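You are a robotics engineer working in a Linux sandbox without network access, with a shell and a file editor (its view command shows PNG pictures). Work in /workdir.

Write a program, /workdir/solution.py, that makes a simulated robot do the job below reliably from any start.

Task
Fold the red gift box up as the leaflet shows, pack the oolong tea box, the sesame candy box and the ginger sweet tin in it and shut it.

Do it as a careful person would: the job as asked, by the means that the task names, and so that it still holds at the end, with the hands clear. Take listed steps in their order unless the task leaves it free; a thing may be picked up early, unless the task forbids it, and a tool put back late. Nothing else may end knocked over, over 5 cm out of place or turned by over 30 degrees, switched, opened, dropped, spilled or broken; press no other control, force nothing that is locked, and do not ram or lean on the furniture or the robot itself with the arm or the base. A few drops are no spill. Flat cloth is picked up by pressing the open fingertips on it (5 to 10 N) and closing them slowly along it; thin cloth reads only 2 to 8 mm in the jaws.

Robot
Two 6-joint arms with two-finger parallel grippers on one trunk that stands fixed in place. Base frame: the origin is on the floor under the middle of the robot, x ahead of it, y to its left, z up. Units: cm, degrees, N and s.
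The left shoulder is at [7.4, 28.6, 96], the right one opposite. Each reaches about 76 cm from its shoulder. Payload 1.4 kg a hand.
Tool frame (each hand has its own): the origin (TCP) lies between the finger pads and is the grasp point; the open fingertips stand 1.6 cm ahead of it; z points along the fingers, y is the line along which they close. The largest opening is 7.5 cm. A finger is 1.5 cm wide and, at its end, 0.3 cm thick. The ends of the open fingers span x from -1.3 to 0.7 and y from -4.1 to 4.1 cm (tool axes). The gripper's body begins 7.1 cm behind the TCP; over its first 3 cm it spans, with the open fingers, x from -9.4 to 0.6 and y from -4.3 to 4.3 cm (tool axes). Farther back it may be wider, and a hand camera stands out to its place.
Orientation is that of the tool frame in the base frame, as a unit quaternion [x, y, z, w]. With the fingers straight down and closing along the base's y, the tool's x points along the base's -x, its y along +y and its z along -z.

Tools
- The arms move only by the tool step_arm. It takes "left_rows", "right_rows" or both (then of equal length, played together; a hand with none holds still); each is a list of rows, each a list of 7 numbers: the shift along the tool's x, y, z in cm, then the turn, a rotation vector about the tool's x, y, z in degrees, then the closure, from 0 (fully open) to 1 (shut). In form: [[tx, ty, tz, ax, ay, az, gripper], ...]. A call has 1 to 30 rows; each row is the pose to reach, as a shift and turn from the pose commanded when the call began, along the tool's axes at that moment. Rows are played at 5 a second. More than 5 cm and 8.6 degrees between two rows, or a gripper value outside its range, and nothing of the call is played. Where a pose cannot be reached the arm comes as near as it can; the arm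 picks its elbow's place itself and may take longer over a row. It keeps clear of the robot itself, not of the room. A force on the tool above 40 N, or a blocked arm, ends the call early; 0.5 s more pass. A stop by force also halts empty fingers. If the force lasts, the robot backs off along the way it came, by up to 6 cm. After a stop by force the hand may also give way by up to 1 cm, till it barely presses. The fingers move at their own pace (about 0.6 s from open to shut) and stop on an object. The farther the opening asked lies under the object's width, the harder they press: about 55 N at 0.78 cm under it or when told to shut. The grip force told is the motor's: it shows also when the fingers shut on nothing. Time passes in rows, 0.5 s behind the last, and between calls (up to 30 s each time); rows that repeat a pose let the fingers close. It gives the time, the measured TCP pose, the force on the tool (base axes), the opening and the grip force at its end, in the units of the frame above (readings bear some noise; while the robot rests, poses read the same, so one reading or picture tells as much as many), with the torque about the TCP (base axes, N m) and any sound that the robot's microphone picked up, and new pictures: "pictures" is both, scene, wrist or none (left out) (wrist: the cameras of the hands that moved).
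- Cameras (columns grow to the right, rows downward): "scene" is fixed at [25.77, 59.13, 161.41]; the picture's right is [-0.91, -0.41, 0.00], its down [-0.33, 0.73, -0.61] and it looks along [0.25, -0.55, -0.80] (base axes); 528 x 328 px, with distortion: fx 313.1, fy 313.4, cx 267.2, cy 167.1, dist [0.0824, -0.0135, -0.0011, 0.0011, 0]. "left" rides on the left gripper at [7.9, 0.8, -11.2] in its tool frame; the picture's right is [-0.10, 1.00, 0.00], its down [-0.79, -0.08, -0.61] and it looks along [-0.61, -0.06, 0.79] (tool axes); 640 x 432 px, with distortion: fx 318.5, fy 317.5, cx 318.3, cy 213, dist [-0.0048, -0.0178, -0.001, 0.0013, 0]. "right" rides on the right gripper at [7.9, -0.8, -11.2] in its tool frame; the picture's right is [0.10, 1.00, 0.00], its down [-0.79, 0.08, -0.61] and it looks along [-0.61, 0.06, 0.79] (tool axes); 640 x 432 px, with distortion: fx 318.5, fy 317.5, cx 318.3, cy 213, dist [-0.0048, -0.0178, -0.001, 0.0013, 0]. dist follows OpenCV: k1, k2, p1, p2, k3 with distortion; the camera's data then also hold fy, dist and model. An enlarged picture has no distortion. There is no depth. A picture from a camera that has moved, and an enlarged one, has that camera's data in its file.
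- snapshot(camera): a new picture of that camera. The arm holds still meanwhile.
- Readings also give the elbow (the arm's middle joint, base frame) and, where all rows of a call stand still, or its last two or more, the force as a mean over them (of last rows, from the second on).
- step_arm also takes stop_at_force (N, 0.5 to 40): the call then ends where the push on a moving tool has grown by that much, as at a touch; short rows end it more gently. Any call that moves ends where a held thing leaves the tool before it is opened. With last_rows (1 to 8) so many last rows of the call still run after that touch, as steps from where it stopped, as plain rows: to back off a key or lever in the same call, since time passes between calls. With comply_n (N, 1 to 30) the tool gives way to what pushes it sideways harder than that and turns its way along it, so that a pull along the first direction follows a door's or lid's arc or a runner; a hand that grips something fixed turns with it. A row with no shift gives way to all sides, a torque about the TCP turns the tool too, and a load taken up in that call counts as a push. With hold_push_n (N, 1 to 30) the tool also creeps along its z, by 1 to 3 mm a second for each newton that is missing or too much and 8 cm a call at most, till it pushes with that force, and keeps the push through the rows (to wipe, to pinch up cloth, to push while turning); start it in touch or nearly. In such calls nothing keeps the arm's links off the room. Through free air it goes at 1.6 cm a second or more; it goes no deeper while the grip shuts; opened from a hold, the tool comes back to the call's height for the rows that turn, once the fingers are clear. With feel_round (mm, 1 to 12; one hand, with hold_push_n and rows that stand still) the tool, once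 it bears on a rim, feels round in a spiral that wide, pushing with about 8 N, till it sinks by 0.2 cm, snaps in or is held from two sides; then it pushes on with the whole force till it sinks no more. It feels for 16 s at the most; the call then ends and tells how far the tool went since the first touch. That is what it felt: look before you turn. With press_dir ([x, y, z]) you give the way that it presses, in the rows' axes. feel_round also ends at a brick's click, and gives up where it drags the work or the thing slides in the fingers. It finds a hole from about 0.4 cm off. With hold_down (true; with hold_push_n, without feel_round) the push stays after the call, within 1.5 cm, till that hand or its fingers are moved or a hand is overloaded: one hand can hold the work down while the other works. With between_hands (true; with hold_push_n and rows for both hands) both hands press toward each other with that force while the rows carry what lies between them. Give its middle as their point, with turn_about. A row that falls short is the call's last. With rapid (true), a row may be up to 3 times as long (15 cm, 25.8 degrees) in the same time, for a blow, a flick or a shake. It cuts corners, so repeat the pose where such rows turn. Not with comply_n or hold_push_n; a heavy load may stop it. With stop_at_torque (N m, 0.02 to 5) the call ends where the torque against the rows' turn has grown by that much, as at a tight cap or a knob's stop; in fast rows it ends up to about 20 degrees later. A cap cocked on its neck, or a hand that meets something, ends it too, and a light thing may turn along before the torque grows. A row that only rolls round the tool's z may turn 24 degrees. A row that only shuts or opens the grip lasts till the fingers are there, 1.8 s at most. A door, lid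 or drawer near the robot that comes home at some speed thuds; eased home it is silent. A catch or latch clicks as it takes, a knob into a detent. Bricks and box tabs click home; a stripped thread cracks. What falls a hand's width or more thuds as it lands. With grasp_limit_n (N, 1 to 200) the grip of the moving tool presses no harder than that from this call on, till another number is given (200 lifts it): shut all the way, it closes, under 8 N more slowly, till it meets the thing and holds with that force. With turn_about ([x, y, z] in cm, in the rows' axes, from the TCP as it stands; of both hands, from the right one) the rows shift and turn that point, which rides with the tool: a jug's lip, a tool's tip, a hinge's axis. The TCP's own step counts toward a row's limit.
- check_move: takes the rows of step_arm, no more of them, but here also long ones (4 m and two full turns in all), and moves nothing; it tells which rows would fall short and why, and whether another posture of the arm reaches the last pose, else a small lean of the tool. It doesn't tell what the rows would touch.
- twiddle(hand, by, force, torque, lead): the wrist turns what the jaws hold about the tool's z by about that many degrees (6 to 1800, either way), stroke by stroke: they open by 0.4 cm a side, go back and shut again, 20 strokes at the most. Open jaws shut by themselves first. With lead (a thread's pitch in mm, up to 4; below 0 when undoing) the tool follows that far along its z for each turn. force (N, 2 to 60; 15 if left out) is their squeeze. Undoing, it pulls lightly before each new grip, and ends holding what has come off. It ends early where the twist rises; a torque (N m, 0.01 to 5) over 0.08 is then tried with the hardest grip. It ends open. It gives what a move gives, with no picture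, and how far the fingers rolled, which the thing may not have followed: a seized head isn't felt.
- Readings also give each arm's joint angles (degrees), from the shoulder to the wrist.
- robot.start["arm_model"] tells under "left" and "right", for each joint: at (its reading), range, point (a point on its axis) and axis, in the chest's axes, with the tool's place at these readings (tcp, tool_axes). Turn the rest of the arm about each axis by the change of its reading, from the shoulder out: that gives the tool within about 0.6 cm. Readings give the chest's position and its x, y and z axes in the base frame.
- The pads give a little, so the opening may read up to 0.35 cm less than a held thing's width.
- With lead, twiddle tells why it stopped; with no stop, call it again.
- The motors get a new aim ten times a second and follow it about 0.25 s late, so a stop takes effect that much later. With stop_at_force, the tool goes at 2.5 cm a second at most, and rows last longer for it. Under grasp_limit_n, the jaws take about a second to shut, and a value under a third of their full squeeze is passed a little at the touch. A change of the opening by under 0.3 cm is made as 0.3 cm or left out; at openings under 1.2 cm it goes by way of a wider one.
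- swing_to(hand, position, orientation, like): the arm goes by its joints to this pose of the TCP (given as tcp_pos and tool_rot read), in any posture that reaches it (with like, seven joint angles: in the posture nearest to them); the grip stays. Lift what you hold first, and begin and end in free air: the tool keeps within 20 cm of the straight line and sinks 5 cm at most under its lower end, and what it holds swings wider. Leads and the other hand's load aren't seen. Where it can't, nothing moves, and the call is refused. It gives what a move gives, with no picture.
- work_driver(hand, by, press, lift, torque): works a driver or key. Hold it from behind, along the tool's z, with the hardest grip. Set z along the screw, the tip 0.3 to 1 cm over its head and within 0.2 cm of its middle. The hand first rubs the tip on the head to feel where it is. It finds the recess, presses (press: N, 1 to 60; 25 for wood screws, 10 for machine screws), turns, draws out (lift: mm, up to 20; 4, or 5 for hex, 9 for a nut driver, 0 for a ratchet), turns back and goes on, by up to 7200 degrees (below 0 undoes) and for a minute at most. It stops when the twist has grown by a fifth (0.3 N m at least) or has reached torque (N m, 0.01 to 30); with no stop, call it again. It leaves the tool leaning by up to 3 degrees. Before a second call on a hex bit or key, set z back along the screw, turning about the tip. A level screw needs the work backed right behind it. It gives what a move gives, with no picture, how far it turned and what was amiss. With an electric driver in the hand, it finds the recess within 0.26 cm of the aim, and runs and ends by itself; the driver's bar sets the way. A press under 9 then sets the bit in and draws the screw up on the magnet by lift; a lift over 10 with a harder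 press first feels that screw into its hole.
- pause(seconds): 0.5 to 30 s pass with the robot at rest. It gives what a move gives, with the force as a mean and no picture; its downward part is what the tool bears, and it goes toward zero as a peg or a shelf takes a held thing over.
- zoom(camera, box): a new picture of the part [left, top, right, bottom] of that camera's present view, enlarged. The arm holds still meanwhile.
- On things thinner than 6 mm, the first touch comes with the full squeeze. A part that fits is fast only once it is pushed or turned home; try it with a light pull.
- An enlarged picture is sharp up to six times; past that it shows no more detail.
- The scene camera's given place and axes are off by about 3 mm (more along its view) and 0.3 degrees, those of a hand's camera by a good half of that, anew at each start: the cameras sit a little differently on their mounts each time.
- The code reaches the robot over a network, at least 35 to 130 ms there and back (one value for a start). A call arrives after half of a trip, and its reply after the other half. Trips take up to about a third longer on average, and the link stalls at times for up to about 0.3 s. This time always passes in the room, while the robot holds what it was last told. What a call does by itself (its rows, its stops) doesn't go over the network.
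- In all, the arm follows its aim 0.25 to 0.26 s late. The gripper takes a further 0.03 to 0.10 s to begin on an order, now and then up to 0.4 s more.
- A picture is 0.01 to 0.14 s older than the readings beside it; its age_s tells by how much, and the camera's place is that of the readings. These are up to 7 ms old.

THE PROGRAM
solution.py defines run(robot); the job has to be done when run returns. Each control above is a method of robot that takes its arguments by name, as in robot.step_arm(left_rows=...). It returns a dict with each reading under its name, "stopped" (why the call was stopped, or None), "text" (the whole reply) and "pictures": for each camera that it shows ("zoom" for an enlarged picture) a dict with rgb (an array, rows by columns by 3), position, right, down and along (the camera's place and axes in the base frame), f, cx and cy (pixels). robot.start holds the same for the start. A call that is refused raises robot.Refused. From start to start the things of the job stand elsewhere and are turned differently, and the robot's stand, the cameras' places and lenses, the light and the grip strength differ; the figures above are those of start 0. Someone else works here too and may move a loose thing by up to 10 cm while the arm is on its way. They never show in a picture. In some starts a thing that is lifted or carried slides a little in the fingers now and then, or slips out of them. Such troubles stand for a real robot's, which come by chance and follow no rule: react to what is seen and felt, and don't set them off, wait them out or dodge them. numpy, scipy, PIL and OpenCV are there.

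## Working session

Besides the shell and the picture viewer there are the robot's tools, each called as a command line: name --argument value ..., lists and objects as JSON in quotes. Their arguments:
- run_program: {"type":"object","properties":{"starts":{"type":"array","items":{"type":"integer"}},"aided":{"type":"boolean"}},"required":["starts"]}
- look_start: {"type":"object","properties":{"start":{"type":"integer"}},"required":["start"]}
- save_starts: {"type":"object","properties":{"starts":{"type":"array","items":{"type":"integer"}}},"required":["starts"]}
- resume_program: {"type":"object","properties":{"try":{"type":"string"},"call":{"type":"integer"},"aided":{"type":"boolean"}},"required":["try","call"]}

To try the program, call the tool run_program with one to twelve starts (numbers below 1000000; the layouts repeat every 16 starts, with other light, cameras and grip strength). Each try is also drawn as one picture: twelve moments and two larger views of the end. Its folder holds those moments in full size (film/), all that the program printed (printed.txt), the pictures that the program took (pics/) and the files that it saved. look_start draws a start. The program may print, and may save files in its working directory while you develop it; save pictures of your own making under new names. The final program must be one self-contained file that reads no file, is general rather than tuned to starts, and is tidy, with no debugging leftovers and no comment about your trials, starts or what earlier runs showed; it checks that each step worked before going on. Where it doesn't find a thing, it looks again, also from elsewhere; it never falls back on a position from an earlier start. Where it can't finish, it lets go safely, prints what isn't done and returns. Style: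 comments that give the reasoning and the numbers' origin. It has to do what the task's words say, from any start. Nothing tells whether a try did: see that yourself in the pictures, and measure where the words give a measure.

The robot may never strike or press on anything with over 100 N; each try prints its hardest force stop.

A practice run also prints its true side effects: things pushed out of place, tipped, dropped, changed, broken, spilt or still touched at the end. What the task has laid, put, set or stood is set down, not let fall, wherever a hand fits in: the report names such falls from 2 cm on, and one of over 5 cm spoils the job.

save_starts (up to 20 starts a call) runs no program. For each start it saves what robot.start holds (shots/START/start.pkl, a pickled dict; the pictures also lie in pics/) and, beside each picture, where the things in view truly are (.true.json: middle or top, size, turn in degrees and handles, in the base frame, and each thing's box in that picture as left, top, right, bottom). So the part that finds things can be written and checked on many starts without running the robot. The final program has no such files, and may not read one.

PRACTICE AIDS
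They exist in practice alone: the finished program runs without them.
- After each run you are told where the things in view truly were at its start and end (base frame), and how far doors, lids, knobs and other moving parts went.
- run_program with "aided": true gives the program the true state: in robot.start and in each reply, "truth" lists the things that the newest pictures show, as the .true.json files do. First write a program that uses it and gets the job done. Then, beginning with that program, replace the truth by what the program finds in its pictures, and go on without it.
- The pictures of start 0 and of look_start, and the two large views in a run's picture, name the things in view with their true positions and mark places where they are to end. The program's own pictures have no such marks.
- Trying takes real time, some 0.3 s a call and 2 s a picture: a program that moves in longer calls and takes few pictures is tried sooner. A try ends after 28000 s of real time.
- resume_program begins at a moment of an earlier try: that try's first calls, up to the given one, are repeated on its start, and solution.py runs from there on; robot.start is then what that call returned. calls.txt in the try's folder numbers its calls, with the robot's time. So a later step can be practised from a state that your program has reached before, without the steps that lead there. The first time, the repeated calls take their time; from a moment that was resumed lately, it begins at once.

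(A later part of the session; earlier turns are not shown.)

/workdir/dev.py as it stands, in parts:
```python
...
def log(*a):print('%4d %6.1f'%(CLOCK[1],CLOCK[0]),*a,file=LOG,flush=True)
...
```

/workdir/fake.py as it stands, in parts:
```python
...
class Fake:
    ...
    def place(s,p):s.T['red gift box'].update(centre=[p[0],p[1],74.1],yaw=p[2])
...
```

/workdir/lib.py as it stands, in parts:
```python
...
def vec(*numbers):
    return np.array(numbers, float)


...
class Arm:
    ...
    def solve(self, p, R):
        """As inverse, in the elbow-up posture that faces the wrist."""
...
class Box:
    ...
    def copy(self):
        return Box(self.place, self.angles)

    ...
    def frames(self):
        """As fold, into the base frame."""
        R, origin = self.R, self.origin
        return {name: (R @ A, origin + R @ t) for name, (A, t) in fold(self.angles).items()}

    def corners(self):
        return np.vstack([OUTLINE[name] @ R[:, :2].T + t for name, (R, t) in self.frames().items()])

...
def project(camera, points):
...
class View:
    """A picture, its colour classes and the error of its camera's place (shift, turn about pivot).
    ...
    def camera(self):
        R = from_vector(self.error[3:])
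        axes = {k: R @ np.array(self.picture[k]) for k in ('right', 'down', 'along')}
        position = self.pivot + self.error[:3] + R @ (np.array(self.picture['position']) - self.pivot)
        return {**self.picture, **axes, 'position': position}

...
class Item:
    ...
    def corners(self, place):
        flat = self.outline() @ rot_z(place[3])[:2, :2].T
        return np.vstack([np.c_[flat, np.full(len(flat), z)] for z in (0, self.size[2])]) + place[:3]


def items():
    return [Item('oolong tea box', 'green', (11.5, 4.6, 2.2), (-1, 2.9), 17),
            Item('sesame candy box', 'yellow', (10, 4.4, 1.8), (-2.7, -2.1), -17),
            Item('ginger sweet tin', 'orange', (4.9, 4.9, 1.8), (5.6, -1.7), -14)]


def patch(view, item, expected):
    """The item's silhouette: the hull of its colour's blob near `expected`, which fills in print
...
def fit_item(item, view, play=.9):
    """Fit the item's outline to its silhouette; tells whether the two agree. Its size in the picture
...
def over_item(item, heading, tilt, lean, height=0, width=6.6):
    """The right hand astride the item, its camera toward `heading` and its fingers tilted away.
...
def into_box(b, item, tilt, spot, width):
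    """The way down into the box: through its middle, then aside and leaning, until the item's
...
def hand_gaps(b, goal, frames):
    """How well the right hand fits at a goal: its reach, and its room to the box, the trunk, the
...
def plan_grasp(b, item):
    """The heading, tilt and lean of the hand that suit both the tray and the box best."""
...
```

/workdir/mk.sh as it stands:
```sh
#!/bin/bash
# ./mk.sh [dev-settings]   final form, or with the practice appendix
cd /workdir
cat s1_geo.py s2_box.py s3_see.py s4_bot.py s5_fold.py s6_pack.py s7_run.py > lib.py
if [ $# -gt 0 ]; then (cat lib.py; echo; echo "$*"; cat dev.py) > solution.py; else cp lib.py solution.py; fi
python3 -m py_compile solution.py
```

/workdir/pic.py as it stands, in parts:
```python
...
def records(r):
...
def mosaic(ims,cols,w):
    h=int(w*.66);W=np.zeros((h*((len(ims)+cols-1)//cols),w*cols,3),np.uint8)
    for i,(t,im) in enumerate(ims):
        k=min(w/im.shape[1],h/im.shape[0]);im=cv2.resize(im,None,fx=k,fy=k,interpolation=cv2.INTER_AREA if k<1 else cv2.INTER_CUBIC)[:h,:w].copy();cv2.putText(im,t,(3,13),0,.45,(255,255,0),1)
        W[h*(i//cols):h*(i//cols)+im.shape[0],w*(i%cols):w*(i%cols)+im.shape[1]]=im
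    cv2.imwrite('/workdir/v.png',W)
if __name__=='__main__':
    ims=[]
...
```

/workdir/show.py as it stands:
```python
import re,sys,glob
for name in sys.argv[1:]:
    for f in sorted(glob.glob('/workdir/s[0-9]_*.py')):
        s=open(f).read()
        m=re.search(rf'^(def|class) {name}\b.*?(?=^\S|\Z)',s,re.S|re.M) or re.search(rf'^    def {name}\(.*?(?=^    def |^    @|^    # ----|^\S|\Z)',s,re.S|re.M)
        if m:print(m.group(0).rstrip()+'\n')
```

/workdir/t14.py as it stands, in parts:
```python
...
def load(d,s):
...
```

```bash
cd /workdir && cat > t17.py <<'E'
"""t17.py RUN n...: replay of item fits; mask (cyan), fit (green), truth (magenta)"""
import sys,numpy as np,cv2
from pic import records,mosaic
import lib
from lib import *
def mkview(v):
    p=dict(v,rgb=cv2.imread(v['file'])[:,:,::-1].copy())
    return View(p,v['gains'],v['pivot'],v['prior'],v['doubt']) if v['pivot'] is not None else View(p,v['gains'])
if __name__=='__main__':
  ims=[]
  for a in sys.argv[1:]:
    if '_' in a:R=[x for x in records(a) if x['kind']=='item'];continue
    x=min(R,key=lambda x:abs(x['n']-int(a)));v=mkview(x['views'][0]);it=[i for i in items() if i.name==x['name']][0]
    it.place=x['prior'].copy();it.level=74.4;ok=fit_item(it,v);im=v.picture['rgb'][:,:,::-1].copy();cam=v.camera();t=x['truth']
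    def hull(pl):return cv2.convexHull(np.int32(project(cam,it.corners(pl))))
    m=patch(v,it,cv2.fillConvexPoly(np.zeros(v.red.shape,np.uint8),hull(it.place),1))
    cv2.drawContours(im,cv2.findContours(m,0,1)[0],-1,(255,255,0),1);cv2.polylines(im,[hull(it.place)],1,(0,255,0),1)
    tp=vec(*t['centre'][:2],t['centre'][2]-it.size[2]/2,t['yaw']);cv2.polylines(im,[hull(tp)],1,(255,0,255),1)
    print(x['n'],ok,it.place.round(1),tp,'prior err',np.round(v.prior,1),'area mask/true',m.sum(),cv2.contourArea(hull(tp)),'along',np.round(cam['along'],2))
    ims.append((str(x['n']),im))
  mosaic(ims,2,640)
E
python3 t17.py 087_start89 831 833 087_start97 888 903; sed -n '/^class View/,/^def [a-z_]*(/p' s3_see.py
```

```text
831 True [ 32.9 -11.5  73.5   0. ] [ 34.1 -12.6  74.4  48. ] prior err [-0.3 -1.1  0.1 -2.5  3.3 -1.7] area mask/true 1880 4792.0 along [-0.56  0.8  -0.2 ]
833 True [ 32.7 -11.3  73.6   0. ] [ 34.1 -12.6  74.4  48. ] prior err [-0.3 -1.2  0.  -2.7  3.2 -1.8] area mask/true 3499 7858.0 along [-0.56  0.8  -0.21]
888 False [  36.     8.5   74.3 -122.5] [46.2 -9.4 74.4 10. ] prior err [ 0.5 -0.8 -0.1 -1.2 -1.2  1.7] area mask/true 557 31796.5 along [ 0.41  0.67 -0.61]
903 False [  36.     8.5   74.3 -122.6] [46.2 -9.4 74.4 10. ] prior err [ 0.4 -0.8 -0.3 -1.6 -1.   1.7] area mask/true 514 30875.0 along [ 0.41  0.66 -0.63]
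class View:
    """A picture, its colour classes and the error of its camera's place (shift, turn about pivot).

    Classes go by the logarithms of red/green and green/blue, which shade leaves unchanged:
    wood reads (0.17, 0.3), the red card (0.9, 0.1) and the arms (0, 0).
    """

    def __init__(self, picture, gains, pivot=None, error=(0,) * 6, doubt=(1e-3, 1e-3)):
        self.picture, self.hits = picture, 0
        self.pivot = np.array(picture['position'] if pivot is None else pivot, float)
        self.error, self.prior, self.doubt = np.array(error, float), np.array(error, float), np.repeat(doubt, 3)
        r, g, b = cv2.split((cv2.GaussianBlur(picture['rgb'].astype(np.float32), (0, 0), .6) + 4) * gains)
        self.rg, self.gb = np.log(r / g), np.log(g / b)
        self.red = np.float32((self.rg > .62) & (self.gb < .35 + .3 * (self.rg - .62)))
        self.pale = np.float32((self.rg < .5) & (self.gb > .16) & (g > 38))     # wood, or cut card
        self.wood = np.float32((np.abs(self.rg - .2) < .11) & (np.abs(self.gb - .36) < .13) & (g > 50))
        self.level = g - .42 * r        # about 0 on red card, however it is lit
        self.grey = np.float32((np.hypot(self.rg, self.gb) < .2) | (self.rg < .5) & (g < 45))     # the arms
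        self.evidence = None

    def colour(self, name):
        rg, gb = self.rg, self.gb
        return np.float32({'green': (rg < -.2) & (gb > .1), 'yellow': (gb > .72) & (rg > 0) & (rg < .48),
                           'orange': (rg > .48) & (gb > .44 + .4 * np.maximum(rg - .62, 0))}[name])

    def from_above(self, image, height=0):
        return sample(image, map_pixels(self.camera(), height))

    def camera(self):
        R = from_vector(self.error[3:])
        axes = {k: R @ np.array(self.picture[k]) for k in ('right', 'down', 'along')}
        position = self.pivot + self.error[:3] + R @ (np.array(self.picture['position']) - self.pivot)
        return {**self.picture, **axes, 'position': position}

    def painted(self, frames, names):
        """Where these panels are, in a picture a quarter as wide."""
        camera, mask = self.camera(), np.zeros(np.array(self.red.shape) // 4, np.uint8)
        rims = [RIM[name] @ frames[name][0][:, :2].T + frames[name][1] for name in names]
        points = np.vstack(rims)
        pixels = np.int32(4 * project(camera, points).clip(-3000, 3000) - 6)
        ahead, ends = (points - camera['position']) @ camera['along'] > 2, np.cumsum([len(rim) for rim in rims])
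        for u, kept in zip(np.split(pixels, ends[:-1]), np.split(ahead, ends[:-1])):
            if kept.sum() > 2:
                cv2.fillConvexPoly(mask, u[kept], 1, shift=4)
        return mask

    def weigh(self, box):
        """Each quarter-size pixel's say on whether card is there, in square cm: red for, and other
        colours against, but for the arms, the lid's print and the things to pack, which hide card.
        Beyond the table there is red furniture."""
        camera, (height, width) = self.camera(), np.array(self.red.shape) // 4
        bright = cv2.dilate(np.float32((self.gb > .65) | (self.rg < -.25)), np.ones((5, 5), np.uint8))
        red, cover = (cv2.resize(image[:4 * height, :4 * width], (width, height), interpolation=cv2.INTER_AREA)
                      for image in (self.red, np.maximum(self.grey, bright)))
        v, u = 4 * np.mgrid[:height, :width][..., None] + 1.5
        rays = camera['along'] + ((u - camera['cx']) * camera['right'] + (v - camera['cy']) * camera['down']) / camera['f']
        x, y, _ = (camera['position'] + rays * (TABLE - camera['position'][2]) / np.minimum(rays[..., 2:], -1e-3)).T
        on_table = ((x < 74) & (y > -49) & (y < 70) & (x > 10)).T
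        area = (4 * np.linalg.norm(box.origin - camera['position']) / camera['f']) ** 2
        self.evidence = np.float32(area * (red * on_table - np.maximum(1 - red - cover, 0)))


def best_match(inside, around, polygons, turns):
```

View /workdir/v.png

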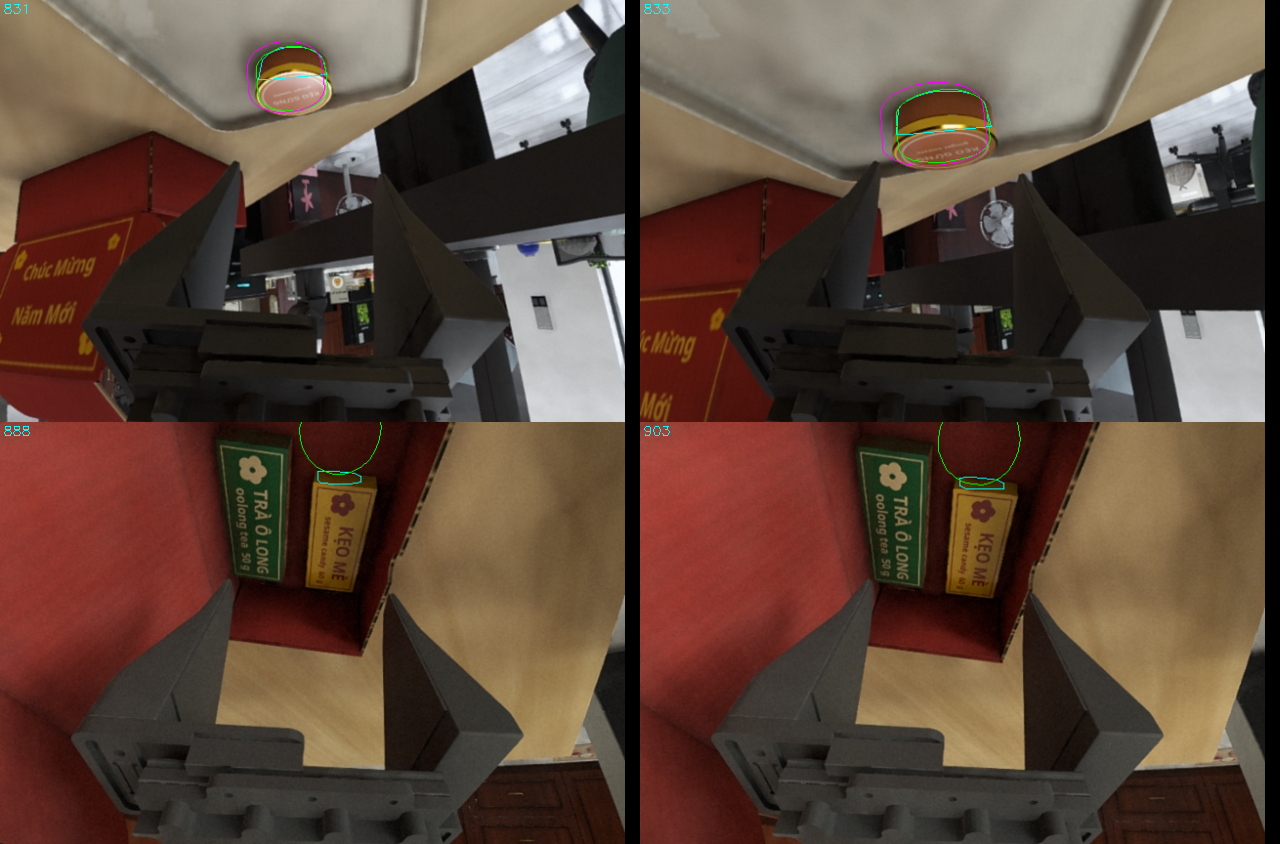

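```bash
cd /workdir && cat t14.py; ./mk.sh; cat > t18.py <<'E'
import sys,numpy as np
from t14 import load
from lib import *
b=load('runs/087_start90',9)
it=items()[0];it.place=vec(34,-34,74.4,5);frames=b.box.frames()
np.set_printoptions(precision=1,suppress=True,linewidth=150)
print(plan_grasp(b,it),b.tray,b.edge,b.arm['right'].low,b.arm['right'].high)
for tilt in (0,10,15,25,35):
    print('tilt',tilt,'box',np.array([hand_gaps(b,g,frames) for g in into_box(b,it,tilt,it.spot,5.6)]).min(0))
    for h in (5,185):
        for lean in (0,15,-15):
            gs=[over_item(it,h,tilt,lean,z) for z in (0,3.2,8)]
            print('   ',h,lean,np.array([hand_gaps(b,g,frames) for g in gs]).min(0),b.arm['right'].solve(gs[0].p,gs[0].R)[0])
E
python3 t18.py
```

```text
from lib import *
import pickle,glob,sys
np.set_printoptions(precision=1,suppress=True,linewidth=200)
def load(d,s):
    st,M,box,g,goal,tr,ck=pickle.load(open(d+f'/step{s}.pkl','rb'))
    b=Bot.__new__(Bot);b.__dict__.update(st);b.arm={h:Arm(M['arm_model'][h],np.array(M['chest position']),h) for h in END}
    b.offsets={h:Offsets(b.arm[h]) for h in END}
    for h in END:
        for x in st['seen'][h]:b.offsets[h].add(*x)
    b.box=box and Box(*box);b.goal={};b.grip=None
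    b.now={}
    for h in END:
        p,R=b.command[h];q=b.arm[h].solve(p,R)[0]
        b.now.update({h+'_tcp_pos':list(p),h+'_tool_rot':list(Rotation.from_matrix(R).as_quat()),h+'_joint angles':list(np.insert(q,2,0)),h+'_width':1})
    return b
if __name__=='__main__':
  for d in sorted(glob.glob('runs/086_start*')):
    for s,h in ((3,'right'),(5,'left')):
        try:b=load(d,s+1 if glob.glob(d+f'/step{s+1}.pkl') else s)
        except Exception as e:continue
        b.box.place=[vec(*map(float,re.search(r'\[(.*)\]',l).group(1).split())) for l in open(d+'/log.txt') if 'place end_ears' in l][(s-3)//2]
        a=load(d,s).angle(h+' back ear')
        G=[on_ear(b,h,'back',a,back=4.5,clear=1.8),on_ear(b,h,'back',a,back=2,clear=1.8),on_ear(b,h,'back',a,clear=1.5),on_ear(b,h,'back',a,1),on_ear(b,h,'back',-10,1),on_ear(b,h,'back',20,1),on_ear(b,h,'back',60,0,7)]
        print(d[-2:],h,b.box.place,'%.0f'%a,np.array([b.arm[h].solve(*b.aim(h,g))[0][2] for g in G]),np.array([b.arm[h].solve(g.p,g.R)[0][2] for g in G[:2]]))
  print(b.arm['left'].low,b.arm['left'].high)
(np.float64(185.0), 35, 10) [ 33. -26.   4.] 17.5 [-148.  -88.    2.  -88.    2. -118.] [173. 118. 175.  88. 178. 118.]
tilt 0 box [-24.5   0.5   8.8   4.1  56.6]
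    5 0 [-66.5   9.5   1.1   5.1 106.1] [-12.8  15.7 144.3  19.9  89.9 118. ]
    5 15 [-54.1   9.5   1.2   3.7 102.7] [-21.7  21.7 137.7  27.4  76.6 118. ]
    5 -15 [-78.5   9.5   0.7   3.9 107.5] [ -2.9  14.  148.3  15.5 104.8 118. ]
    185 0 [ 8.8  9.5  4.9  5.1 11.2] [ -6.4  30.3 120.2  29.5  90.  -11.4]
    185 15 [ 9.3  9.5  4.6  4.2 16.9] [  1.6  30.2 122.4  26.5 105.   -3.5]
    185 -15 [7.7 9.5 4.4 4.2 5.7] [-13.9  34.1 115.4  35.5  75.8 -19.5]
tilt 10 box [-9.1  0.3  9.8  4.4 56.1]
    5 0 [-68.8   9.5   1.3   5.2 106.1] [-11.   21.  133.8  34.8  92.7 118. ]
    5 15 [-54.2   9.5   1.2   4.6   4.8] [-19.2  26.8 127.5  41.2  80.7 118. ]
    5 -15 [-83.4   9.5   1.1   4.9 107.6] [ -2.   19.  137.5  31.8 105.8 118. ]
    185 0 [  8.2   9.5   2.8   5.1 108. ] [ -7.6  22.9 131.4  15.9  87.8 -12.4]
    185 15 [  7.7   9.5   2.6   4.1 109.4] [  1.5  22.9 133.9  12.  104.1  -6.2]
    185 -15 [  9.2   9.5   2.6   4.1 103.5] [-16.   27.1 126.3  22.4  72.5 -19.1]
tilt 15 box [-1.9  0.3  9.8  4.3 56.8]
    5 0 [-70.    9.5   0.7   5.1  10.2] [-10.2  24.3 128.4  41.8  93.8 118. ]
    5 15 [-54.5   9.5   1.    4.6   5.1] [-18.   30.  122.2  47.7  82.5 118. ]
    5 -15 [-83.5   9.5   1.    4.5  18.9] [   4.6   24.   132.1   39.3  104.7 -118. ]
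    185 0 [  7.3   9.5   1.9   5.  108. ] [ -8.3  19.8 136.9   8.7  86.6 -12.8]
    185 15 [  6.7   9.5   1.6   4.  109.3] [  1.3  19.8 139.5   4.4 103.5  -7.6]
    185 -15 [  8.3   9.5   1.5   4.  103.2] [-17.1  24.  131.7  15.5  70.8 -18.7]
tilt 25 box [ 8.1 -0.3  8.9  3.9 56. ]
    5 0 [-72.6   9.5   2.4   4.8  10.2] [ -8.8  31.8 117.1  55.4  95.7 118. ]
    5 15 [-55.3   9.5   2.7   4.2   5. ] [-15.8  37.1 111.2  60.3  86.  118. ]
    5 -15 [-80.3   9.5   1.6   4.9   8.9] [   4.3   31.8  120.2   53.7  103.9 -118. ]
    185 0 [  5.3   9.5  -0.    4.6 107.9] [ -9.9  14.9 147.4  -6.6  83.8 -13.6]
    185 15 [  4.7   9.5   0.    3.6 109.2] [  0.7  15.2 150.2 -12.1 101.6 -10.4]
    185 -15 [  6.4   9.5   0.3   3.6 102.7] [-19.5  19.2 142.1   0.6  67.1 -17.5]
tilt 35 box [12.5  0.1  8.8  3.3 55.3]
    5 0 [-74.9   9.5   4.3   4.4   9.3] [ -7.7  40.2 105.4  68.7  97.2 118. ]
    5 15 [-56.8   9.5   4.7   3.7   4.9] [-13.8  45.1  99.8  72.8  89.1 118. ]
    5 -15 [-77.5   9.5   3.8   4.4   8.4] [   3.8   40.5  107.9   67.3  103.  -118. ]
    185 0 [  3.4   9.5   1.    3.5 107.8] [-11.9  13.1 157.4 -24.3  80.4 -14. ]
    185 15 [  2.7   9.5   1.    3.  109. ] [ -0.6  14.3 160.4 -31.5  98.9 -13.3]
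    185 -15 [  4.5   9.5   0.5   3.  102.4] [-22.1  16.9 152.  -16.6  63.3 -15.6]
```

```bash
cd /workdir && python3 show.py close_lid shut | head -120; python3 pic.py 3 500 087_start93 884 087_start97 1055; python3 - <<'E'
import re,glob
for f in sorted(glob.glob('/workdir/runs/08[67]_start*/log.txt')):
    L=[l for l in open(f) if 'see close_lid' in l]
    print(f[-19:-8],[re.search(r'lid=\S+',l).group(0)[4:] for l in L if re.search(r'lid=\S+',l)])
E
```

```text
def close_lid(b):
    """The flap only passes behind the front wall when it is folded beyond 105. So lid and flap are
    held as a V between the fingers, which also leaves no net push that would slide the box."""
    def pushing(lid, tuck, push, width=JAWS):
        return astride(b, lid, tuck, (-push * sin(lid + tuck), push * cos(lid + tuck)), width)

    b.approach('left', lambda: astride(b, b.angle('back wall', 'lid'), b.angle('tuck flap'), back=3), 'lid', 'tuck flap')
    lid, tuck = b.angle('back wall', 'lid'), b.angle('tuck flap')
    gain = ramp(lid, (80, 1), (130, 0))     # a lid that leans forward already has no room to follow
    b.move('left', astride(b, lid, tuck, back=1), speed=2)
    way = zip((0, 1, 2, 5, 8, 10), (*np.linspace(tuck, 94, 4), 101, 106), (1, 3, 4, 5, 6, 6))
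    b.track('left', *[pushing(lid + gain * more, t, push) for more, t, push in way], speed=1)
    b.move('left', *[pushing(lid + gain * 10, 106, 6, width) for width in (6.8, 6.1, 5.4, 4.7)], speed=1)
    way = ((13, 108, 4.4), (17, 112, 4.1), (21, 115, 4.1))
    b.track('left', *[astride(b, lid + gain * more, t, (1, -6), width) for more, t, width in way], speed=1)
    way = [*np.arange(142, lid + gain * 21 + 2, -6)[::-1], 147]
    b.track('left', *[astride(b, a, 115, (0, ramp(a, (100, -6), (150, -4))), 4.1) for a in way], speed=1)
    squeeze = b.now['left_gripper_force']       # 2 to 3 N while the V springs against the fingers
    b.see('left', guess={'lid': (57, 6), 'tuck flap': (114, 10)}, moved=2)
    if squeeze > 1 or b.angle('tuck flap') > 104:
        b.track('left', *[astride(b, a, 115, (0, -4), 4.1) for a in (152, 156, 159)], speed=1)
        # Turning the hand upright about the rear fingertip lets the flap spring against the wall.
        b.move('left', *[on_lid(b, 160, 5, *how) for how in ((42, 4.4), (35, 4.9), (29, 5.8), (22, JAWS))], speed=1)
        way = ((164, 6), (169, 7), (174, 8), (179, 9), (181, 14))
        b.track('left', *[on_lid(b, a, press, ramp(a, (160, 22), (180, 10))) for a, press in way], speed=1, free=True)
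        b.wait(30)      # the lid's crease sets while it is held down
        b.relax('left')
        b.move('left', *[on_lid(b, 178, 0, 10, back=back) for back in (0, 2, 8)], speed=1)
    else:
        p, R = b.pose('left')
        b.move('left', *[Goal(p, R, 0)] * 3)
        b.back_off('left', 10)
    b.see('left', guess={'lid': (88, 30), 'tuck flap': (90, 20)}, moved=2)

def shut(b):
    keys = [('left', astride(b, *angles, back=back)) for *angles, back in ((79, 58, 3), (100, 115, 0), (159, 115, 0))]
    place = b.best_place((41, 11, -92), keys + [(h, Grip.pose(b.box, h, True)) for h in ('left',)])
    hold(b, 'left', place, wide=True)
    let_go(b)
    for _ in range(4):
        attempt(b, 'left', close_lid)
        if b.angle('lid') > 85.5:
            b.park('left')
            return
    raise Stuck('the lid does not stay shut')

086_start76 ['-24(-23)', '57(56)', '85(92)']
086_start77 []
086_start78 ['-24(-22)', '63(55)', '117(92)']
086_start79 ['-20(-18)', '56(56)', '86(91)']
086_start80 ['-15(-13)', '58(56)', '106(92)']
086_start81 ['-30(-29)', '54(54)', '83(83)']
086_start82 []
086_start83 []
086_start84 []
086_start85 ['-14(-12)', '63(57)', '105(92)']
086_start86 []
086_start87 ['-18(-17)', '59(55)', '84(91)']
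087_start88 ['-19(-17)', '58(56)', '91(92)']
087_start89 []
087_start90 []
087_start91 ['-29(-27)', '61(56)', '87(92)']
087_start92 ['-4(-2)', '57(54)', '117(92)']
087_start93 ['-20(-19)', '62(54)', '78(92)', '82(92)', '81(91)', '81(91)', '81(91)', '81(91)', '82(91)', '83(91)', '82(91)', '81(91)']
087_start94 ['-18(-16)', '60(57)', '105(92)']
087_start95 ['-20(-19)', '59(58)', '87(92)']
087_start96 ['-20(-18)', '58(55)', '78(92)', '85(92)', '86(91)', '86(91)']
087_start97 ['-23(-22)', '55(54)', '83(92)', '84(92)', '79(91)', '81(91)', '81(91)', '85(92)', '80(92)', '80(92)', '80(92)', '79(92)']
087_start98 ['-4(-2)', '59(57)', '103(92)']
087_start99 []
```

View /workdir/v.png

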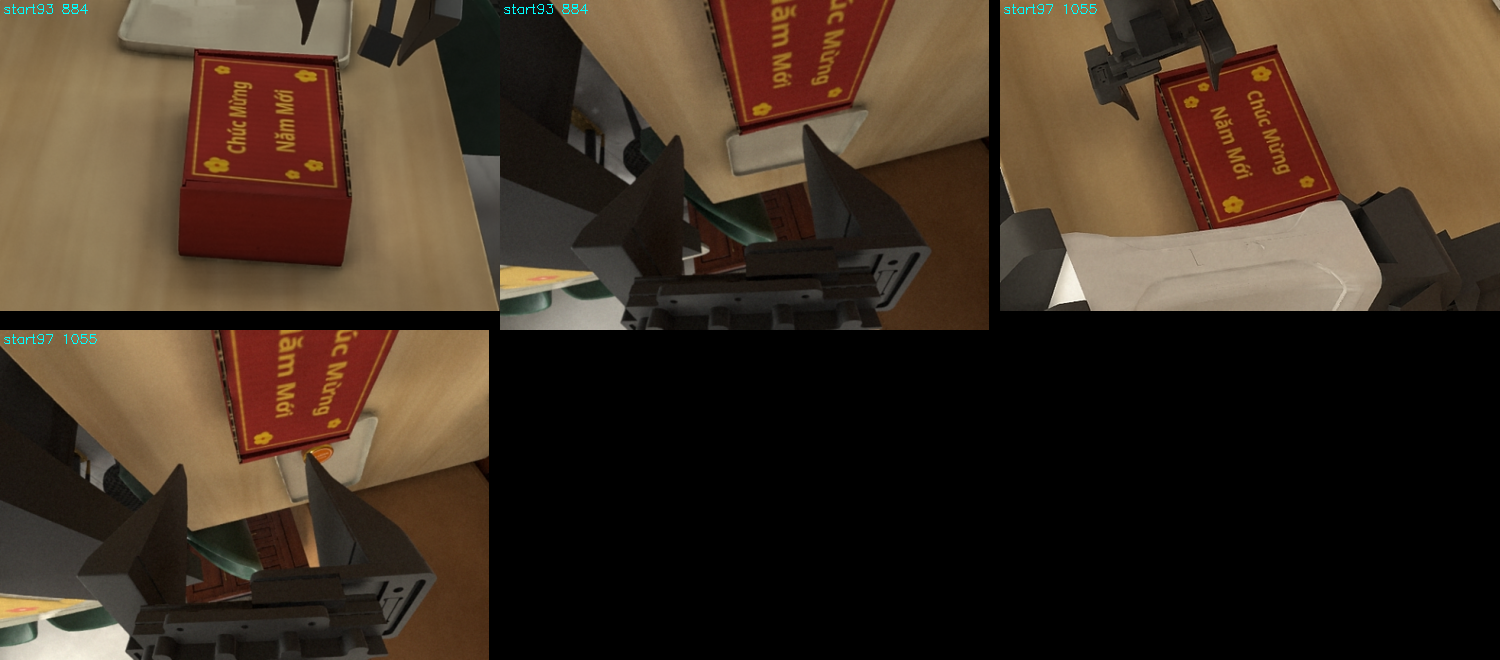

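```bash
cd /workdir && python3 show.py on_lid astride; for f in runs/08[67]_start*/log.txt; do n=$(grep -c "go close_lid" $f); [ $n -gt 0 ] && { echo $f; grep "go close_lid" $f | awk '{split($4,a,":"); print a[2], $0}' | sed 's/  */ /g; s/\[ /[/g' | awk 'NR==1{b=$1} $1==b+16' | head -5 | tail -2 | cut -d' ' -f7-20; }; done
```

```text
def on_lid(b, lid, press, tilt, width=JAWS, back=0):
    """The left hand's rear finger on the lid, near the tuck's crease."""
    R, closure = rot_x(tilt) @ rot_y(-27) @ DOWN, closure_for(width)
    place = b.box.point('lid', (0, 23, -.2 - back), {'lid': lid - b.angle('back wall')})
    return b.at(place, R, closure, finger(R, (0, -1, 0), closure), (0, 0, -press))

def astride(b, lid, tuck, force=(0, 0), width=JAWS, back=0):
    """The left hand astride the tuck's crease, its front finger 3.7 cm down the flap's outer face."""
    R = rot_x(ramp(lid + tuck, (137, 17), (180, 6), (195, 0), (215, -9), (276, 48))) @ rot_y(-27) @ DOWN
    angles, closure = {'lid': lid - b.angle('back wall'), 'tuck flap': tuck}, closure_for(width)
    place = b.box.point('tuck flap', (0, TUCK_CREASE + 3.7, -.2 - back), angles)
    return b.at(place, R, closure, finger(R, (0, 1, 0), closure), (0, *force))

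runs/086_start76/log.txt
tip [-0.3 -5.5 9.1] goal [0. -6.2 9.1] F [-0.1 -0.4 1. ] w
runs/086_start78/log.txt
tip [-0.1 -5.5 9.2] goal [-0. -6.2 9.1] F [0.4 0. -0.2] w 7.50
runs/086_start79/log.txt
tip [-0.3 -5.3 9.2] goal [0. -6.2 9.1] F [0.6 0.3 -0.3] w 7.50
runs/086_start80/log.txt
tip [-0.3 -6. 8.7] goal [0. -6.2 9.1] F [0.3 -0.6 0.2] w 7.48
runs/086_start81/log.txt
tip [-0.2 -5.7 8.8] goal [0. -6.2 9.1] F [-0.8 -0.7 2. ] w
runs/086_start85/log.txt
tip [-0.6 -6. 8.6] goal [-0. -6.2 9.1] F [0.7 0.4 -0.9] w 7.49
runs/086_start87/log.txt
tip [-0.4 -5.8 8.7] goal [0. -6.2 9.1] F [0.1 -1.8 0.6] w 7.46
runs/087_start88/log.txt
tip [-0.4 -6.3 8.5] goal [-0. -6.2 9.1] F [-0.7 -2.3 0.6] w 7.50
runs/087_start91/log.txt
tip [-0.3 -5.6 8.9] goal [-0. -6.2 9.1] F [-1.1 -1.7 0.5] w 7.49
runs/087_start92/log.txt
tip [-0.1 -5.8 9. ] goal [-0. -6.2 9.1] F [-0.6 1.5 0.8] w
runs/087_start93/log.txt
tip [0.3 -5.5 9.2] goal [0. -6.2 9.1] F [0.1 -0.8 0.2] w 7.50
runs/087_start94/log.txt
tip [-0.3 -5.3 8.9] goal [-0. -6.2 9.1] F [0.2 -0.6 0.6] w 7.49
runs/087_start95/log.txt
tip [-0.3 -5.4 9.2] goal [0. -6.2 9.1] F [-1. -0. -0.5] w 7.46
runs/087_start96/log.txt
tip [-0.4 -6.3 8.5] goal [-0. -6.2 9.1] F [-0.4 -0.2 0.3] w 7.48
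runs/087_start97/log.txt
tip [-0.1 -6. 8.9] goal [-0. -6.2 9.1] F [-0.3 0.8 0.1] w 7.48
runs/087_start98/log.txt
tip [0.4 -6.4 8.6] goal [-0. -6.2 9.1] F [0.7 -0.9 -0.9] w 7.50
```

```bash
cd /workdir && cat s2_box.py; sed -n '/^def best_match/,$p' s3_see.py
```

```text
# -------------------------------------------------------------------------------------- the box

HALF_CARD = .15         # the card is 3 mm thick
DEPTH = 6.4             # from the floor's middle to the front and back creases
TUCK_CREASE = 25.72     # Y of the tuck flap's crease in the flat blank


def make_panels():
    """name: (parent, point on the hinge, hinge axis, outline, cut edges or None for all but the
    hinge), in the flat blank, as measured in the pictures."""
    def mirrored(half):
        return half + [(-x, y) for x, y in half[::-1]]

    notch = [(-1, -13.2), (-.85, -12.65), (-.5, -12.3), (0, -12.17), (.5, -12.3), (.85, -12.65), (1, -13.2)]
    tuck = [(8.85, TUCK_CREASE), (8.85, 29.6), (8.67, 30.52), (8.15, 31.3), (7.37, 31.82), (6.45, 32.)]
    ear = [(10, 6.75), (15.7, 6.75), (16.05, 7.1), (16.05, 11.42), (13.6, 12.78), (10, 13.03)]
    wing = [(9.18, 13.4), (10.7, 13.8), (12.2, 14.8), (13.8, 16.7), (15.15, 18.8), (15.15, 23), (9.18, 25.15)]
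    panels = {
        'floor': (None, None, None, mirrored([(10.33, -DEPTH), (10.33, DEPTH)]), []),
        'front wall': ('floor', (0, -DEPTH), (-1, 0, 0), mirrored([(10.1, -13.2), (10.1, -DEPTH)]),
                       [[(-10.1, -13.2), *notch, (10.1, -13.2)]]),
        'back wall': ('floor', (0, DEPTH), (1, 0, 0), mirrored([(10.1, DEPTH), (10.1, 13.25)]), []),
        'lid': ('back wall', (0, 13.25), (1, 0, 0), mirrored([(9.3, 13.25), (9.3, TUCK_CREASE)]), []),
        'tuck flap': ('lid', (0, TUCK_CREASE), (1, 0, 0), mirrored(tuck), None)}
    for hand, s in END.items():
        def placed(points):
            return [(s * x, y) for x, y in points][::s]

        outer = [(10.33, -6.55), (17.13, -6.55), (17.13, 6.55), (10.33, 6.55)]
        top = [(17.13, -6.15), (17.8, -6.15), (17.8, 6.15), (17.13, 6.15)]
        inner = [(17.8, -6.15), (24.55, -5.85), (24.55, 5.85), (17.8, 6.15)]
        between_tabs = [inner[:2] + [(24.55, -4.7)], [(24.55, -2), (24.55, 2)], [(24.55, 4.7)] + inner[2:]]
        for name, parent, outline, cuts in (
                ('back ear', 'back wall', ear, None),
                ('front ear', 'front wall', [(x, -y) for x, y in ear[::-1]], None),
                ('outer wall', 'floor', outer, [outer[:2], outer[2:]]),
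                ('wall top', hand + ' outer wall', top, []),
                ('inner wall', hand + ' wall top', inner, between_tabs),
                ('lid wing', 'lid', wing, None)):
            panels[f'{hand} {name}'] = (parent, (s * outline[0][0], 0), (0, -s, 0), placed(outline),
                                        cuts and [placed(cut) for cut in cuts])
    return panels


PANELS = make_panels()
NAMES = list(PANELS)
HINGES = NAMES[1:]
OUTLINE = {name: np.array(panel[3]) for name, panel in PANELS.items()}
SLOTS = [[(x - .25, y - 1.32), (x - .25, y + 1.32), (x + .25, y + 1.32), (x + .25, y - 1.32)]
         for x in (-9.67, 9.67) for y in (-3.33, 3.33)]


def side_hinges(hand):
    return [hand + name for name in (' outer wall', ' wall top', ' inner wall')]


def fold(angles):
    """For each panel the turn and shift that take it from the flat blank to its folded place."""
    frames = {'floor': (np.eye(3), vec(0, 0, HALF_CARD))}
    for name in HINGES:
        parent, point, axis = PANELS[name][:3]
        (R, t), turn, p = frames[parent], rot(axis, angles.get(name, 0)), vec(*point, 0)
        frames[name] = R @ turn, t + R @ (p - turn @ p)
    return frames


class Box:
    """The box's place (x, y, heading) on the table and its hinge angles."""

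    def __init__(self, place, angles=()):
        self.place = np.array(place, float)
        self.angles = {**dict.fromkeys(HINGES, 0.), **dict(angles)}

    def copy(self):
        return Box(self.place, self.angles)

    @property
    def R(self):
        return rot_z(self.place[2])

    @property
    def origin(self):
        return vec(*self.place[:2], TABLE)

    def frames(self):
        """As fold, into the base frame."""
        R, origin = self.R, self.origin
        return {name: (R @ A, origin + R @ t) for name, (A, t) in fold(self.angles).items()}

    def corners(self):
        return np.vstack([OUTLINE[name] @ R[:, :2].T + t for name, (R, t) in self.frames().items()])

    def point(self, panel, flat, angles=()):
        """Box-frame place of a point of the flat blank, with some hinges set otherwise."""
        R, t = fold({**self.angles, **dict(angles)})[panel]
        return R @ np.array(flat, float) + t

    def normal(self, panel, angles=()):
        """Box-frame direction in which a panel moves as it is folded further."""
        return fold({**self.angles, **dict(angles)})[panel][0][:, 2]


def panel_gap(frames, S):
    """Room between spheres and the panels that stand off the table."""
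    least = 9.
    for name, (R, t) in frames.items():
        if abs(R[2, 2]) > .995 and t[2] < TABLE + .5:
            continue
        corners = OUTLINE[name]
        local = (S[:, :3] - t) @ R
        edges = np.roll(corners, -1, 0) - corners
        D = local[:, None, :2] - corners
        along = np.clip((D * edges).sum(2) / (edges * edges).sum(1), 0, 1)
        beside = np.linalg.norm(D - along[..., None] * edges, axis=2).min(1)
        beside[(edges[:, 0] * D[..., 1] >= edges[:, 1] * D[..., 0]).all(1)] = 0
        least = min(least, (np.hypot(beside, local[:, 2]) - HALF_CARD - S[:, 3]).min())
    return least

def best_match(inside, around, polygons, turns):
    """The place (x, y, heading) on the map at which the polygons cover most of `inside` and a
    2 cm rim round them most of `around`, and that sum for each square cm of the polygons."""
    best = (None, -np.inf)
    for turn in turns:
        shape = np.zeros((320, 320), np.uint8)      # drawn four times finer than the map
        for polygon in polygons:
            cv2.fillConvexPoly(shape, np.int32(4 * (polygon @ rot_z(turn)[1::-1, :2].T) + 162), 1)
        shape, wider = (cv2.resize(np.float32(image), (80, 80), interpolation=cv2.INTER_AREA)
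                        for image in (shape, cv2.dilate(shape, np.ones((17, 17), np.uint8))))
        score = sum(cv2.filter2D(np.float32(image), -1, kernel, borderType=cv2.BORDER_CONSTANT)
                    for image, kernel in ((inside, shape), (around, wider - shape)))
        score = score[15:70] / shape.sum()          # beyond x = 70 stands the leaflet
        i, j = np.unravel_index(score.argmax(), score.shape)
        if score[i, j] > best[1]:
            best = vec(*MAP[15 + i, j], turn), score[i, j]
    return best


def visible(frames, camera, shape, among=EVERY_SAMPLE):
    """The samples that should show as an edge of red: their numbers, places, pixels and normals."""
    middle, out, up = border_points(frames, among)
    eye = camera['position']
    up = up * np.sign(((eye - middle) * up).sum(1))[:, None]
    P = middle + HALF_CARD * up
    distance = np.linalg.norm(eye - P, axis=1)
    ray = (eye - P) / distance[:, None]
    u, along, beyond = project(camera, np.array([P, P + .05 * np.cross(up, out), P + .05 * out]))
    n = (along - u) @ ((0, -1), (1, 0)) / (np.linalg.norm(along - u, axis=1)[:, None] + 1e-9)
    n *= np.sign(((beyond - u) * n).sum(1))[:, None]
    i = np.flatnonzero(((P - eye) @ camera['along'] > 4) & (u > 4).all(1) & (u < np.array(shape[1::-1]) - 5).all(1)
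                       & ((ray * up).sum(1) > .13))
    pixel, across = distance[i] / camera['f'], n[i, :1] * camera['right'] + n[i, 1:] * camera['down']
    inside = ray_hits(frames, eye, P[i] - 2.5 * pixel[:, None] * across)
    inside[SAMPLE_PANEL[among[i]], np.arange(len(i))] = np.inf
    cut_face = 2 * HALF_CARD * np.abs((up[i] * across).sum(1)) * ((ray[i] * out[i]).sum(1) > 0)
    outside = ray_hits(frames, eye, P[i] + (cut_face + .1 + 2 * pixel)[:, None] * across).min(0)
    kind = SAMPLE_KIND[among[i]]
    shows_cut = (kind == 2) | (kind == 1) & (cut_face > 1.5 * pixel)
    i = i[(inside.min(0) > 1) & (np.isinf(outside) | shows_cut & (outside > 1))]
    return among[i], P[i], u[i], n[i]


def find_edges(view, u, n, reach):
    """Along each normal, how many pixels away red card gives way to wood or to a pale cut edge."""
    s = np.arange(-reach - 3, reach + 3.01, .5)
    line = u[:, None] + n[:, None] * s[None, :, None]
    level, red, pale = (sample(image, line) for image in (view.level, view.red, view.pale))
    pale_beyond = np.maximum(np.maximum(pale[:, 12:], pale[:, 10:-2]), pale[:, 8:-4])
    rise = (level[:, 7:-5] - level[:, 5:-7]) * ((red[:, :-12] > .5) & (pale_beyond > .5))
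    s = s[6:-6]
    best = ((.9 * np.minimum(rise, 25) + .1 * rise) * (1 - .5 * np.abs(s) / reach)).argmax(1)
    weight = np.maximum(rise, 0) ** 2 * (np.abs(s - s[best, None]) <= 1.01)
    return (weight * s).sum(1) / (weight.sum(1) + 1e-9), rise[np.arange(len(u)), best] > 5


def edge_score(view, frames, among=EVERY_SAMPLE, tolerance=.25):
    """A point for each sample on an edge in the picture, less some for each that is not, unless
    an arm covers the spot."""
    camera = view.camera()
    i, P, u, n = visible(frames, camera, view.red.shape, among)
    if not len(i):
        return 0
    width = np.clip(tolerance * camera['f'] / np.linalg.norm(P - camera['position'], axis=1), 1.5, 5)
    off, found = find_edges(view, u, n, 8)
    hidden = sample(view.grey, u[:, None] + n[:, None] * vec(-4, 0, 4)[:, None]).max(1)
    return np.where(found, 1.4 * np.exp(-.5 * (off / width) ** 2) - .4, -.4 * (1 - hidden)).sum()


def refine(box, views, hinges, moved, reaches, prior=None, among=EVERY_SAMPLE):
    """Fit the cameras' errors, the box's place and the hinges (name: doubt) to the edges found."""
    def state(b):
        return np.r_[b.place, [b.angles[name] for name in hinges]]

    prior, count = state(prior or box), 3 + len(hinges)
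    doubt = np.r_[moved, moved, 3 * moved, list(hinges.values()), np.concatenate([v.doubt for v in views])]
    for reach in reaches:
        frames, rows, offsets = box.frames(), [], []
        for m, view in enumerate(views):
            camera = view.camera()
            i, P, u, n = visible(frames, camera, view.red.shape, among)
            view.hits = 0
            if not len(i):
                continue
            off, found = find_edges(view, u, n, reach)
            i, P, n, off = i[found], P[found], n[found], off[found]
            view.hits = int((np.abs(off) < 1.5).sum())
            d = P - camera['position']
            z = d @ camera['along']
            across = n[:, :1] * camera['right'] + n[:, 1:] * camera['down']
            slope = camera['f'] / z[:, None] * (across - ((across * d).sum(1) / z)[:, None] * camera['along'])
            J = np.zeros((len(i), len(doubt)))
            J[:, :2], J[:, 2] = slope[:, :2], np.radians(np.cross(P - box.origin, slope)[:, 2])
            for j, name in enumerate(hinges):
                parent, point, axis = PANELS[name][:3]
                R, t = frames[parent]
                J[:, 3 + j] = np.radians(np.cross(P - t - R @ vec(*point, 0), slope) @ (R @ axis)) * TURNS_WITH[name][i]
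            turning = np.radians(np.cross(P - view.pivot - view.error[:3], slope))
            J[:, count + 6 * m:count + 6 * m + 6] = -np.c_[slope, turning]
            # An edge is good to 1.5 pixels and the model to 1.5 mm; creases are less sharp.
            weight = np.where(SAMPLE_KIND[i] > 0, 1, .5) / np.hypot(1.5, .15 * camera['f'] / z)
            rows.append(J * weight[:, None])
            offsets.append(off * weight)
        if not rows:
            return
        J, off = np.vstack(rows), np.concatenate(offsets)
        strayed = np.r_[state(box) - prior, np.concatenate([v.error - v.prior for v in views])]
        step = np.zeros(len(doubt))
        for scale in (reach / 4, reach / 7, reach / 10):
            trust = 1 / (1 + ((off - J @ step) / max(scale, .4)) ** 2)
            step = np.linalg.solve(J.T @ (J * trust[:, None]) + np.diag(doubt ** -2.),
                                   J.T @ (trust * off) - strayed / doubt ** 2)
        box.place += step[:3]
        for name, change in zip(hinges, step[3:]):
            box.angles[name] += change
        for view, change in zip(views, step[count:].reshape(-1, 6)):
            view.error += change


def locked(box):
    """Once both side walls have clicked in, the four walls stand square."""
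    square = all(box.angles[hand + ' wall top'] > 80 for hand in END)
    return {name: 90 for name in ('front wall', 'back wall', 'left outer wall', 'right outer wall') if square}


def creeping(box, doubt, names=HINGES):
    """Folded card never keeps its angle exactly."""
    return {name: doubt for name in names if abs(box.angles.get(name, 0)) > 3 and name not in locked(box)}


def settle(box, views, moved, names=NAMES, elsewhere=()):
    """Fit the box's place and the cameras' errors to these panels. A wide search can fasten on
    wrong edges, so what it finds counts only if it explains more of the pictures than a narrow one."""
    among = np.flatnonzero(np.isin(SAMPLE_PANEL, [NAMES.index(name) for name in names]))
    errors, hinges, tried = [view.error.copy() for view in views], creeping(box, 2, names), []
    narrow, wide = (8, 5, 3, 3), (32, 20, 12, 7, 4, 3)
    for place, reaches in ((box.place, narrow), (box.place, wide), *[(place, wide[1:]) for place in elsewhere]):
        trial = Box(place, box.angles)
        for view, error in zip(views, errors):
            view.error = error.copy()
        refine(trial, views, hinges, moved, reaches, among=among)
        strayed = np.concatenate([(view.error - view.prior) / view.doubt for view in views]
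                                 + [[(trial.angles[name] - box.angles[name]) / 4 for name in hinges]])
        score = sum(edge_score(view, trial.frames(), among, .1) for view in views) - 3 * strayed @ strayed
        score -= 5 * np.log1p((((trial.place - box.place) / (1, 1, 3) / max(moved, 1)) ** 2).sum())
        tried.append((score, trial, [(view.error, view.hits) for view in views]))
    _, best, fits = max(tried, key=lambda t: t[0])
    box.place, box.angles = best.place, best.angles
    for view, fit in zip(views, fits):
        view.error, view.hits = fit


def register(box, view):
    settle(box.copy(), [view], 1e-3)


def other_places(box, view, still):
    """If panels that have not been turned lie where the picture shows none, the box may have been
    moved: gives the place at which its outline suits the picture better, if there is one."""
    def cost(place):
        return -(view.evidence * view.painted(Box(place, box.angles).frames(), NAMES)).sum()

    missing = -(view.evidence * view.painted(box.frames(), still)).clip(None, 0).sum()
    if missing < 6:
        return []
    axes = np.diag([1, 1, 3])
    starts = [box.place] + [box.place + (7 * cos(a), 7 * sin(a), 0) for a in range(0, 360, 60) if missing > 20]
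    best = min((descend(cost, start, axes, (3, 1.5)) for start in starts), key=cost)
    best = descend(cost, best, axes, (.8, .4))
    return [best] if cost(best) < cost(box.place) - 8 else []


def scan(box, views, axis, guess, doubts, spread):
    """Turn hinges together (name: share) to where outline and edges suit the pictures best."""
    name = next(iter(axis))
    moving, frames = hung_on(name), box.frames()
    among = np.flatnonzero(TURNS_WITH[name])
    stride = 1 + len(among) // 150
    open_to = [view.evidence * (1 - view.painted(frames, [x for x in NAMES if x not in moving])) for view in views]

    def score(turn):
        angles = {x: box.angles[x] + share * turn for x, share in axis.items()}
        frames = Box(box.place, {**box.angles, **angles}).frames()
        return (sum(1.5 * (free * view.painted(frames, moving)).sum() + stride * edge_score(view, frames, among[::stride])
                    for view, free in zip(views, open_to))
                - 4 * sum(np.log1p(((angle - guess[x]) / doubts[x]) ** 2) for x, angle in angles.items()))

    def possible(x, angle):
        # A panel laid flat on its neighbour would not show, so it would suit any picture.
        highest = min(170, guess[x] + (25 if PANELS[x][0] == 'lid' else 40 if x in ('front wall', 'back wall') else 170))
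        return (-75 if 'ear' in x or x in ('lid', 'tuck flap') else -30 if 'wing' in x else -8) < angle < highest

    turns = [turn for turn in np.arange(-(spread // 4), spread // 4 + 1) * 4
             if turn == 0 or all(possible(x, box.angles[x] + share * turn) for x, share in axis.items())]
    best = max(turns, key=score)
    best = max(best + vec(0, -2, -1, 1, 2), key=score)
    for x, share in axis.items():
        box.angles[x] += share * best


def follow(box, views, hinges, moved):
    """Fit the box to the pictures; the first is the scene's. `hinges` (name: doubt) have been turned."""
    fixed = {} if any('top' in name for name in hinges) else locked(box)
    box.angles.update(fixed)
    hinges = {name: doubt for name, doubt in hinges.items() if name not in fixed}
    loose = [name for name in HINGES if hinges.get(name, 0) > 4]
    still = [name for name in NAMES if not any(name in hung_on(x) for x in loose)]
    for view in views:
        view.weigh(box)
    guess = dict(box.angles)
    settle(box, views, moved, still, other_places(box, views[0], still))
    # A panel can also turn while the one that hangs on it keeps its direction.
    axes = [{name: 1} for name in loose if 'top' not in name]
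    axes += [{a: 1, c: -1} for a in loose for c in loose if c in hung_on(a)[1:] and 'ear' not in c and 'top' not in a + c]
    for first in (True, False)[:len(axes)]:
        for axis in axes:
            doubt = min(hinges[name] for name in axis)
            scan(box, views, axis, guess, hinges, (180 if doubt >= 7 else 3 * doubt) if first else 12)
    prior = Box(box.place, {**guess, **{name: box.angles[name] for name in loose}})
    doubts = {**creeping(box, 1.5), **{name: min(doubt, 5) for name, doubt in hinges.items()}}
    refine(box, views, doubts, moved, (10, 6, 4, 3), prior)
```

```bash
cd /workdir && for f in runs/08[67]_start*/log.txt; do n=$(grep -c "go close_lid" $f); [ $n -gt 0 ] && { echo -n "${f:5:11} "; grep "go close_lid" $f | awk '{split($4,a,":"); print a[2], $0}' | sed 's/  */ /g; s/\[ /[/g; s/\. / /g' | awk 'NR==1{b=$1} $1>=b+13 && $1<b+16' | awk '{if($1!=p&&NR>1){} l[NR]=$0} END{for(i=8;i<=10&&i<=NR;i++)printf "%s | ", l[i]}' | sed 's/[0-9]* [0-9]* [0-9.]* go close_lid:[0-9]* l//g; s/w 7[^|]*//g'; echo; }; done | cut -c1-220; grep "go close_lid" runs/087_start88/log.txt | tail -12 | cut -c1-150
```

```text
086_start76 
086_start78 
086_start79 
086_start80 
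086_start81 
086_start85 
086_start87 
087_start88 
087_start91 
087_start92 
087_start93 
087_start94 
087_start95 
087_start96 
087_start97 
087_start98 
 883 1366.4     go close_lid:2215 l tip [ 0.1 -2.8 12.2] goal [-0.  -2.6 12.2] F [-0.4 -0.7  4.3] w 4.13 g 3
 884 1367.2     go close_lid:2215 l tip [ 0.1 -3.5 11.2] goal [ 0.  -3.  11.4] F [1.  0.9 2.7] w 4.13 g 2
 887 1368.5     go close_lid:2219 l tip [-0.  -3.7 10.4] goal [ 0.  -3.4 10.5] F [ 0.2 -0.5  3. ] w 4.12 g 2
 888 1369.4     go close_lid:2219 l tip [-0.1 -3.7  9.5] goal [ 0.  -3.6  9.8] F [ 0.3 -2.1  4. ] w 4.13 g 2
 889 1370.2     go close_lid:2219 l tip [-0.  -3.9  9. ] goal [-0.  -3.7  9.3] F [-0.2 -0.7  4.1] w 4.13 g 2
 890 1371.9     go close_lid:2221 l tip [-0.4 -6.3  8.5] goal [-0.  -6.2  9.1] F [-0.7 -2.3  0.6] w 7.50 g 0
 891 1372.7     go close_lid:2223 l tip [-0.3 -6.4  8.3] goal [ 0.  -6.5  8.6] F [-1.7 -1.   3.2] w 7.50 g 0
 892 1373.4     go close_lid:2223 l tip [-0.3 -6.7  7.4] goal [ 0.  -6.8  8. ] F [-0.  -1.7  1.5] w 7.50 g 0
 893 1374.2     go close_lid:2223 l tip [-0.3 -6.8  6.8] goal [ 0.  -7.   7.3] F [-0.6 -1.1  0.9] w 7.50 g 0
 894 1375.0     go close_lid:2223 l tip [-0.2 -6.9  6.1] goal [-0.  -7.1  6.7] F [-1.8 -0.4  3.2] w 7.50 g 0
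 895 1376.2     go close_lid:2223 l tip [-0.2 -7.   6.1] goal [-0.  -7.1  6.4] F [-1.6 -4.5  9.9] w 7.50 g 0
 897 1410.0     go close_lid:2226 l tip [ 0.  -6.9 14.5] goal [-0.  -6.8 14.9] F [-0.1 -0.3 -1. ] w 7.50 g 0
```

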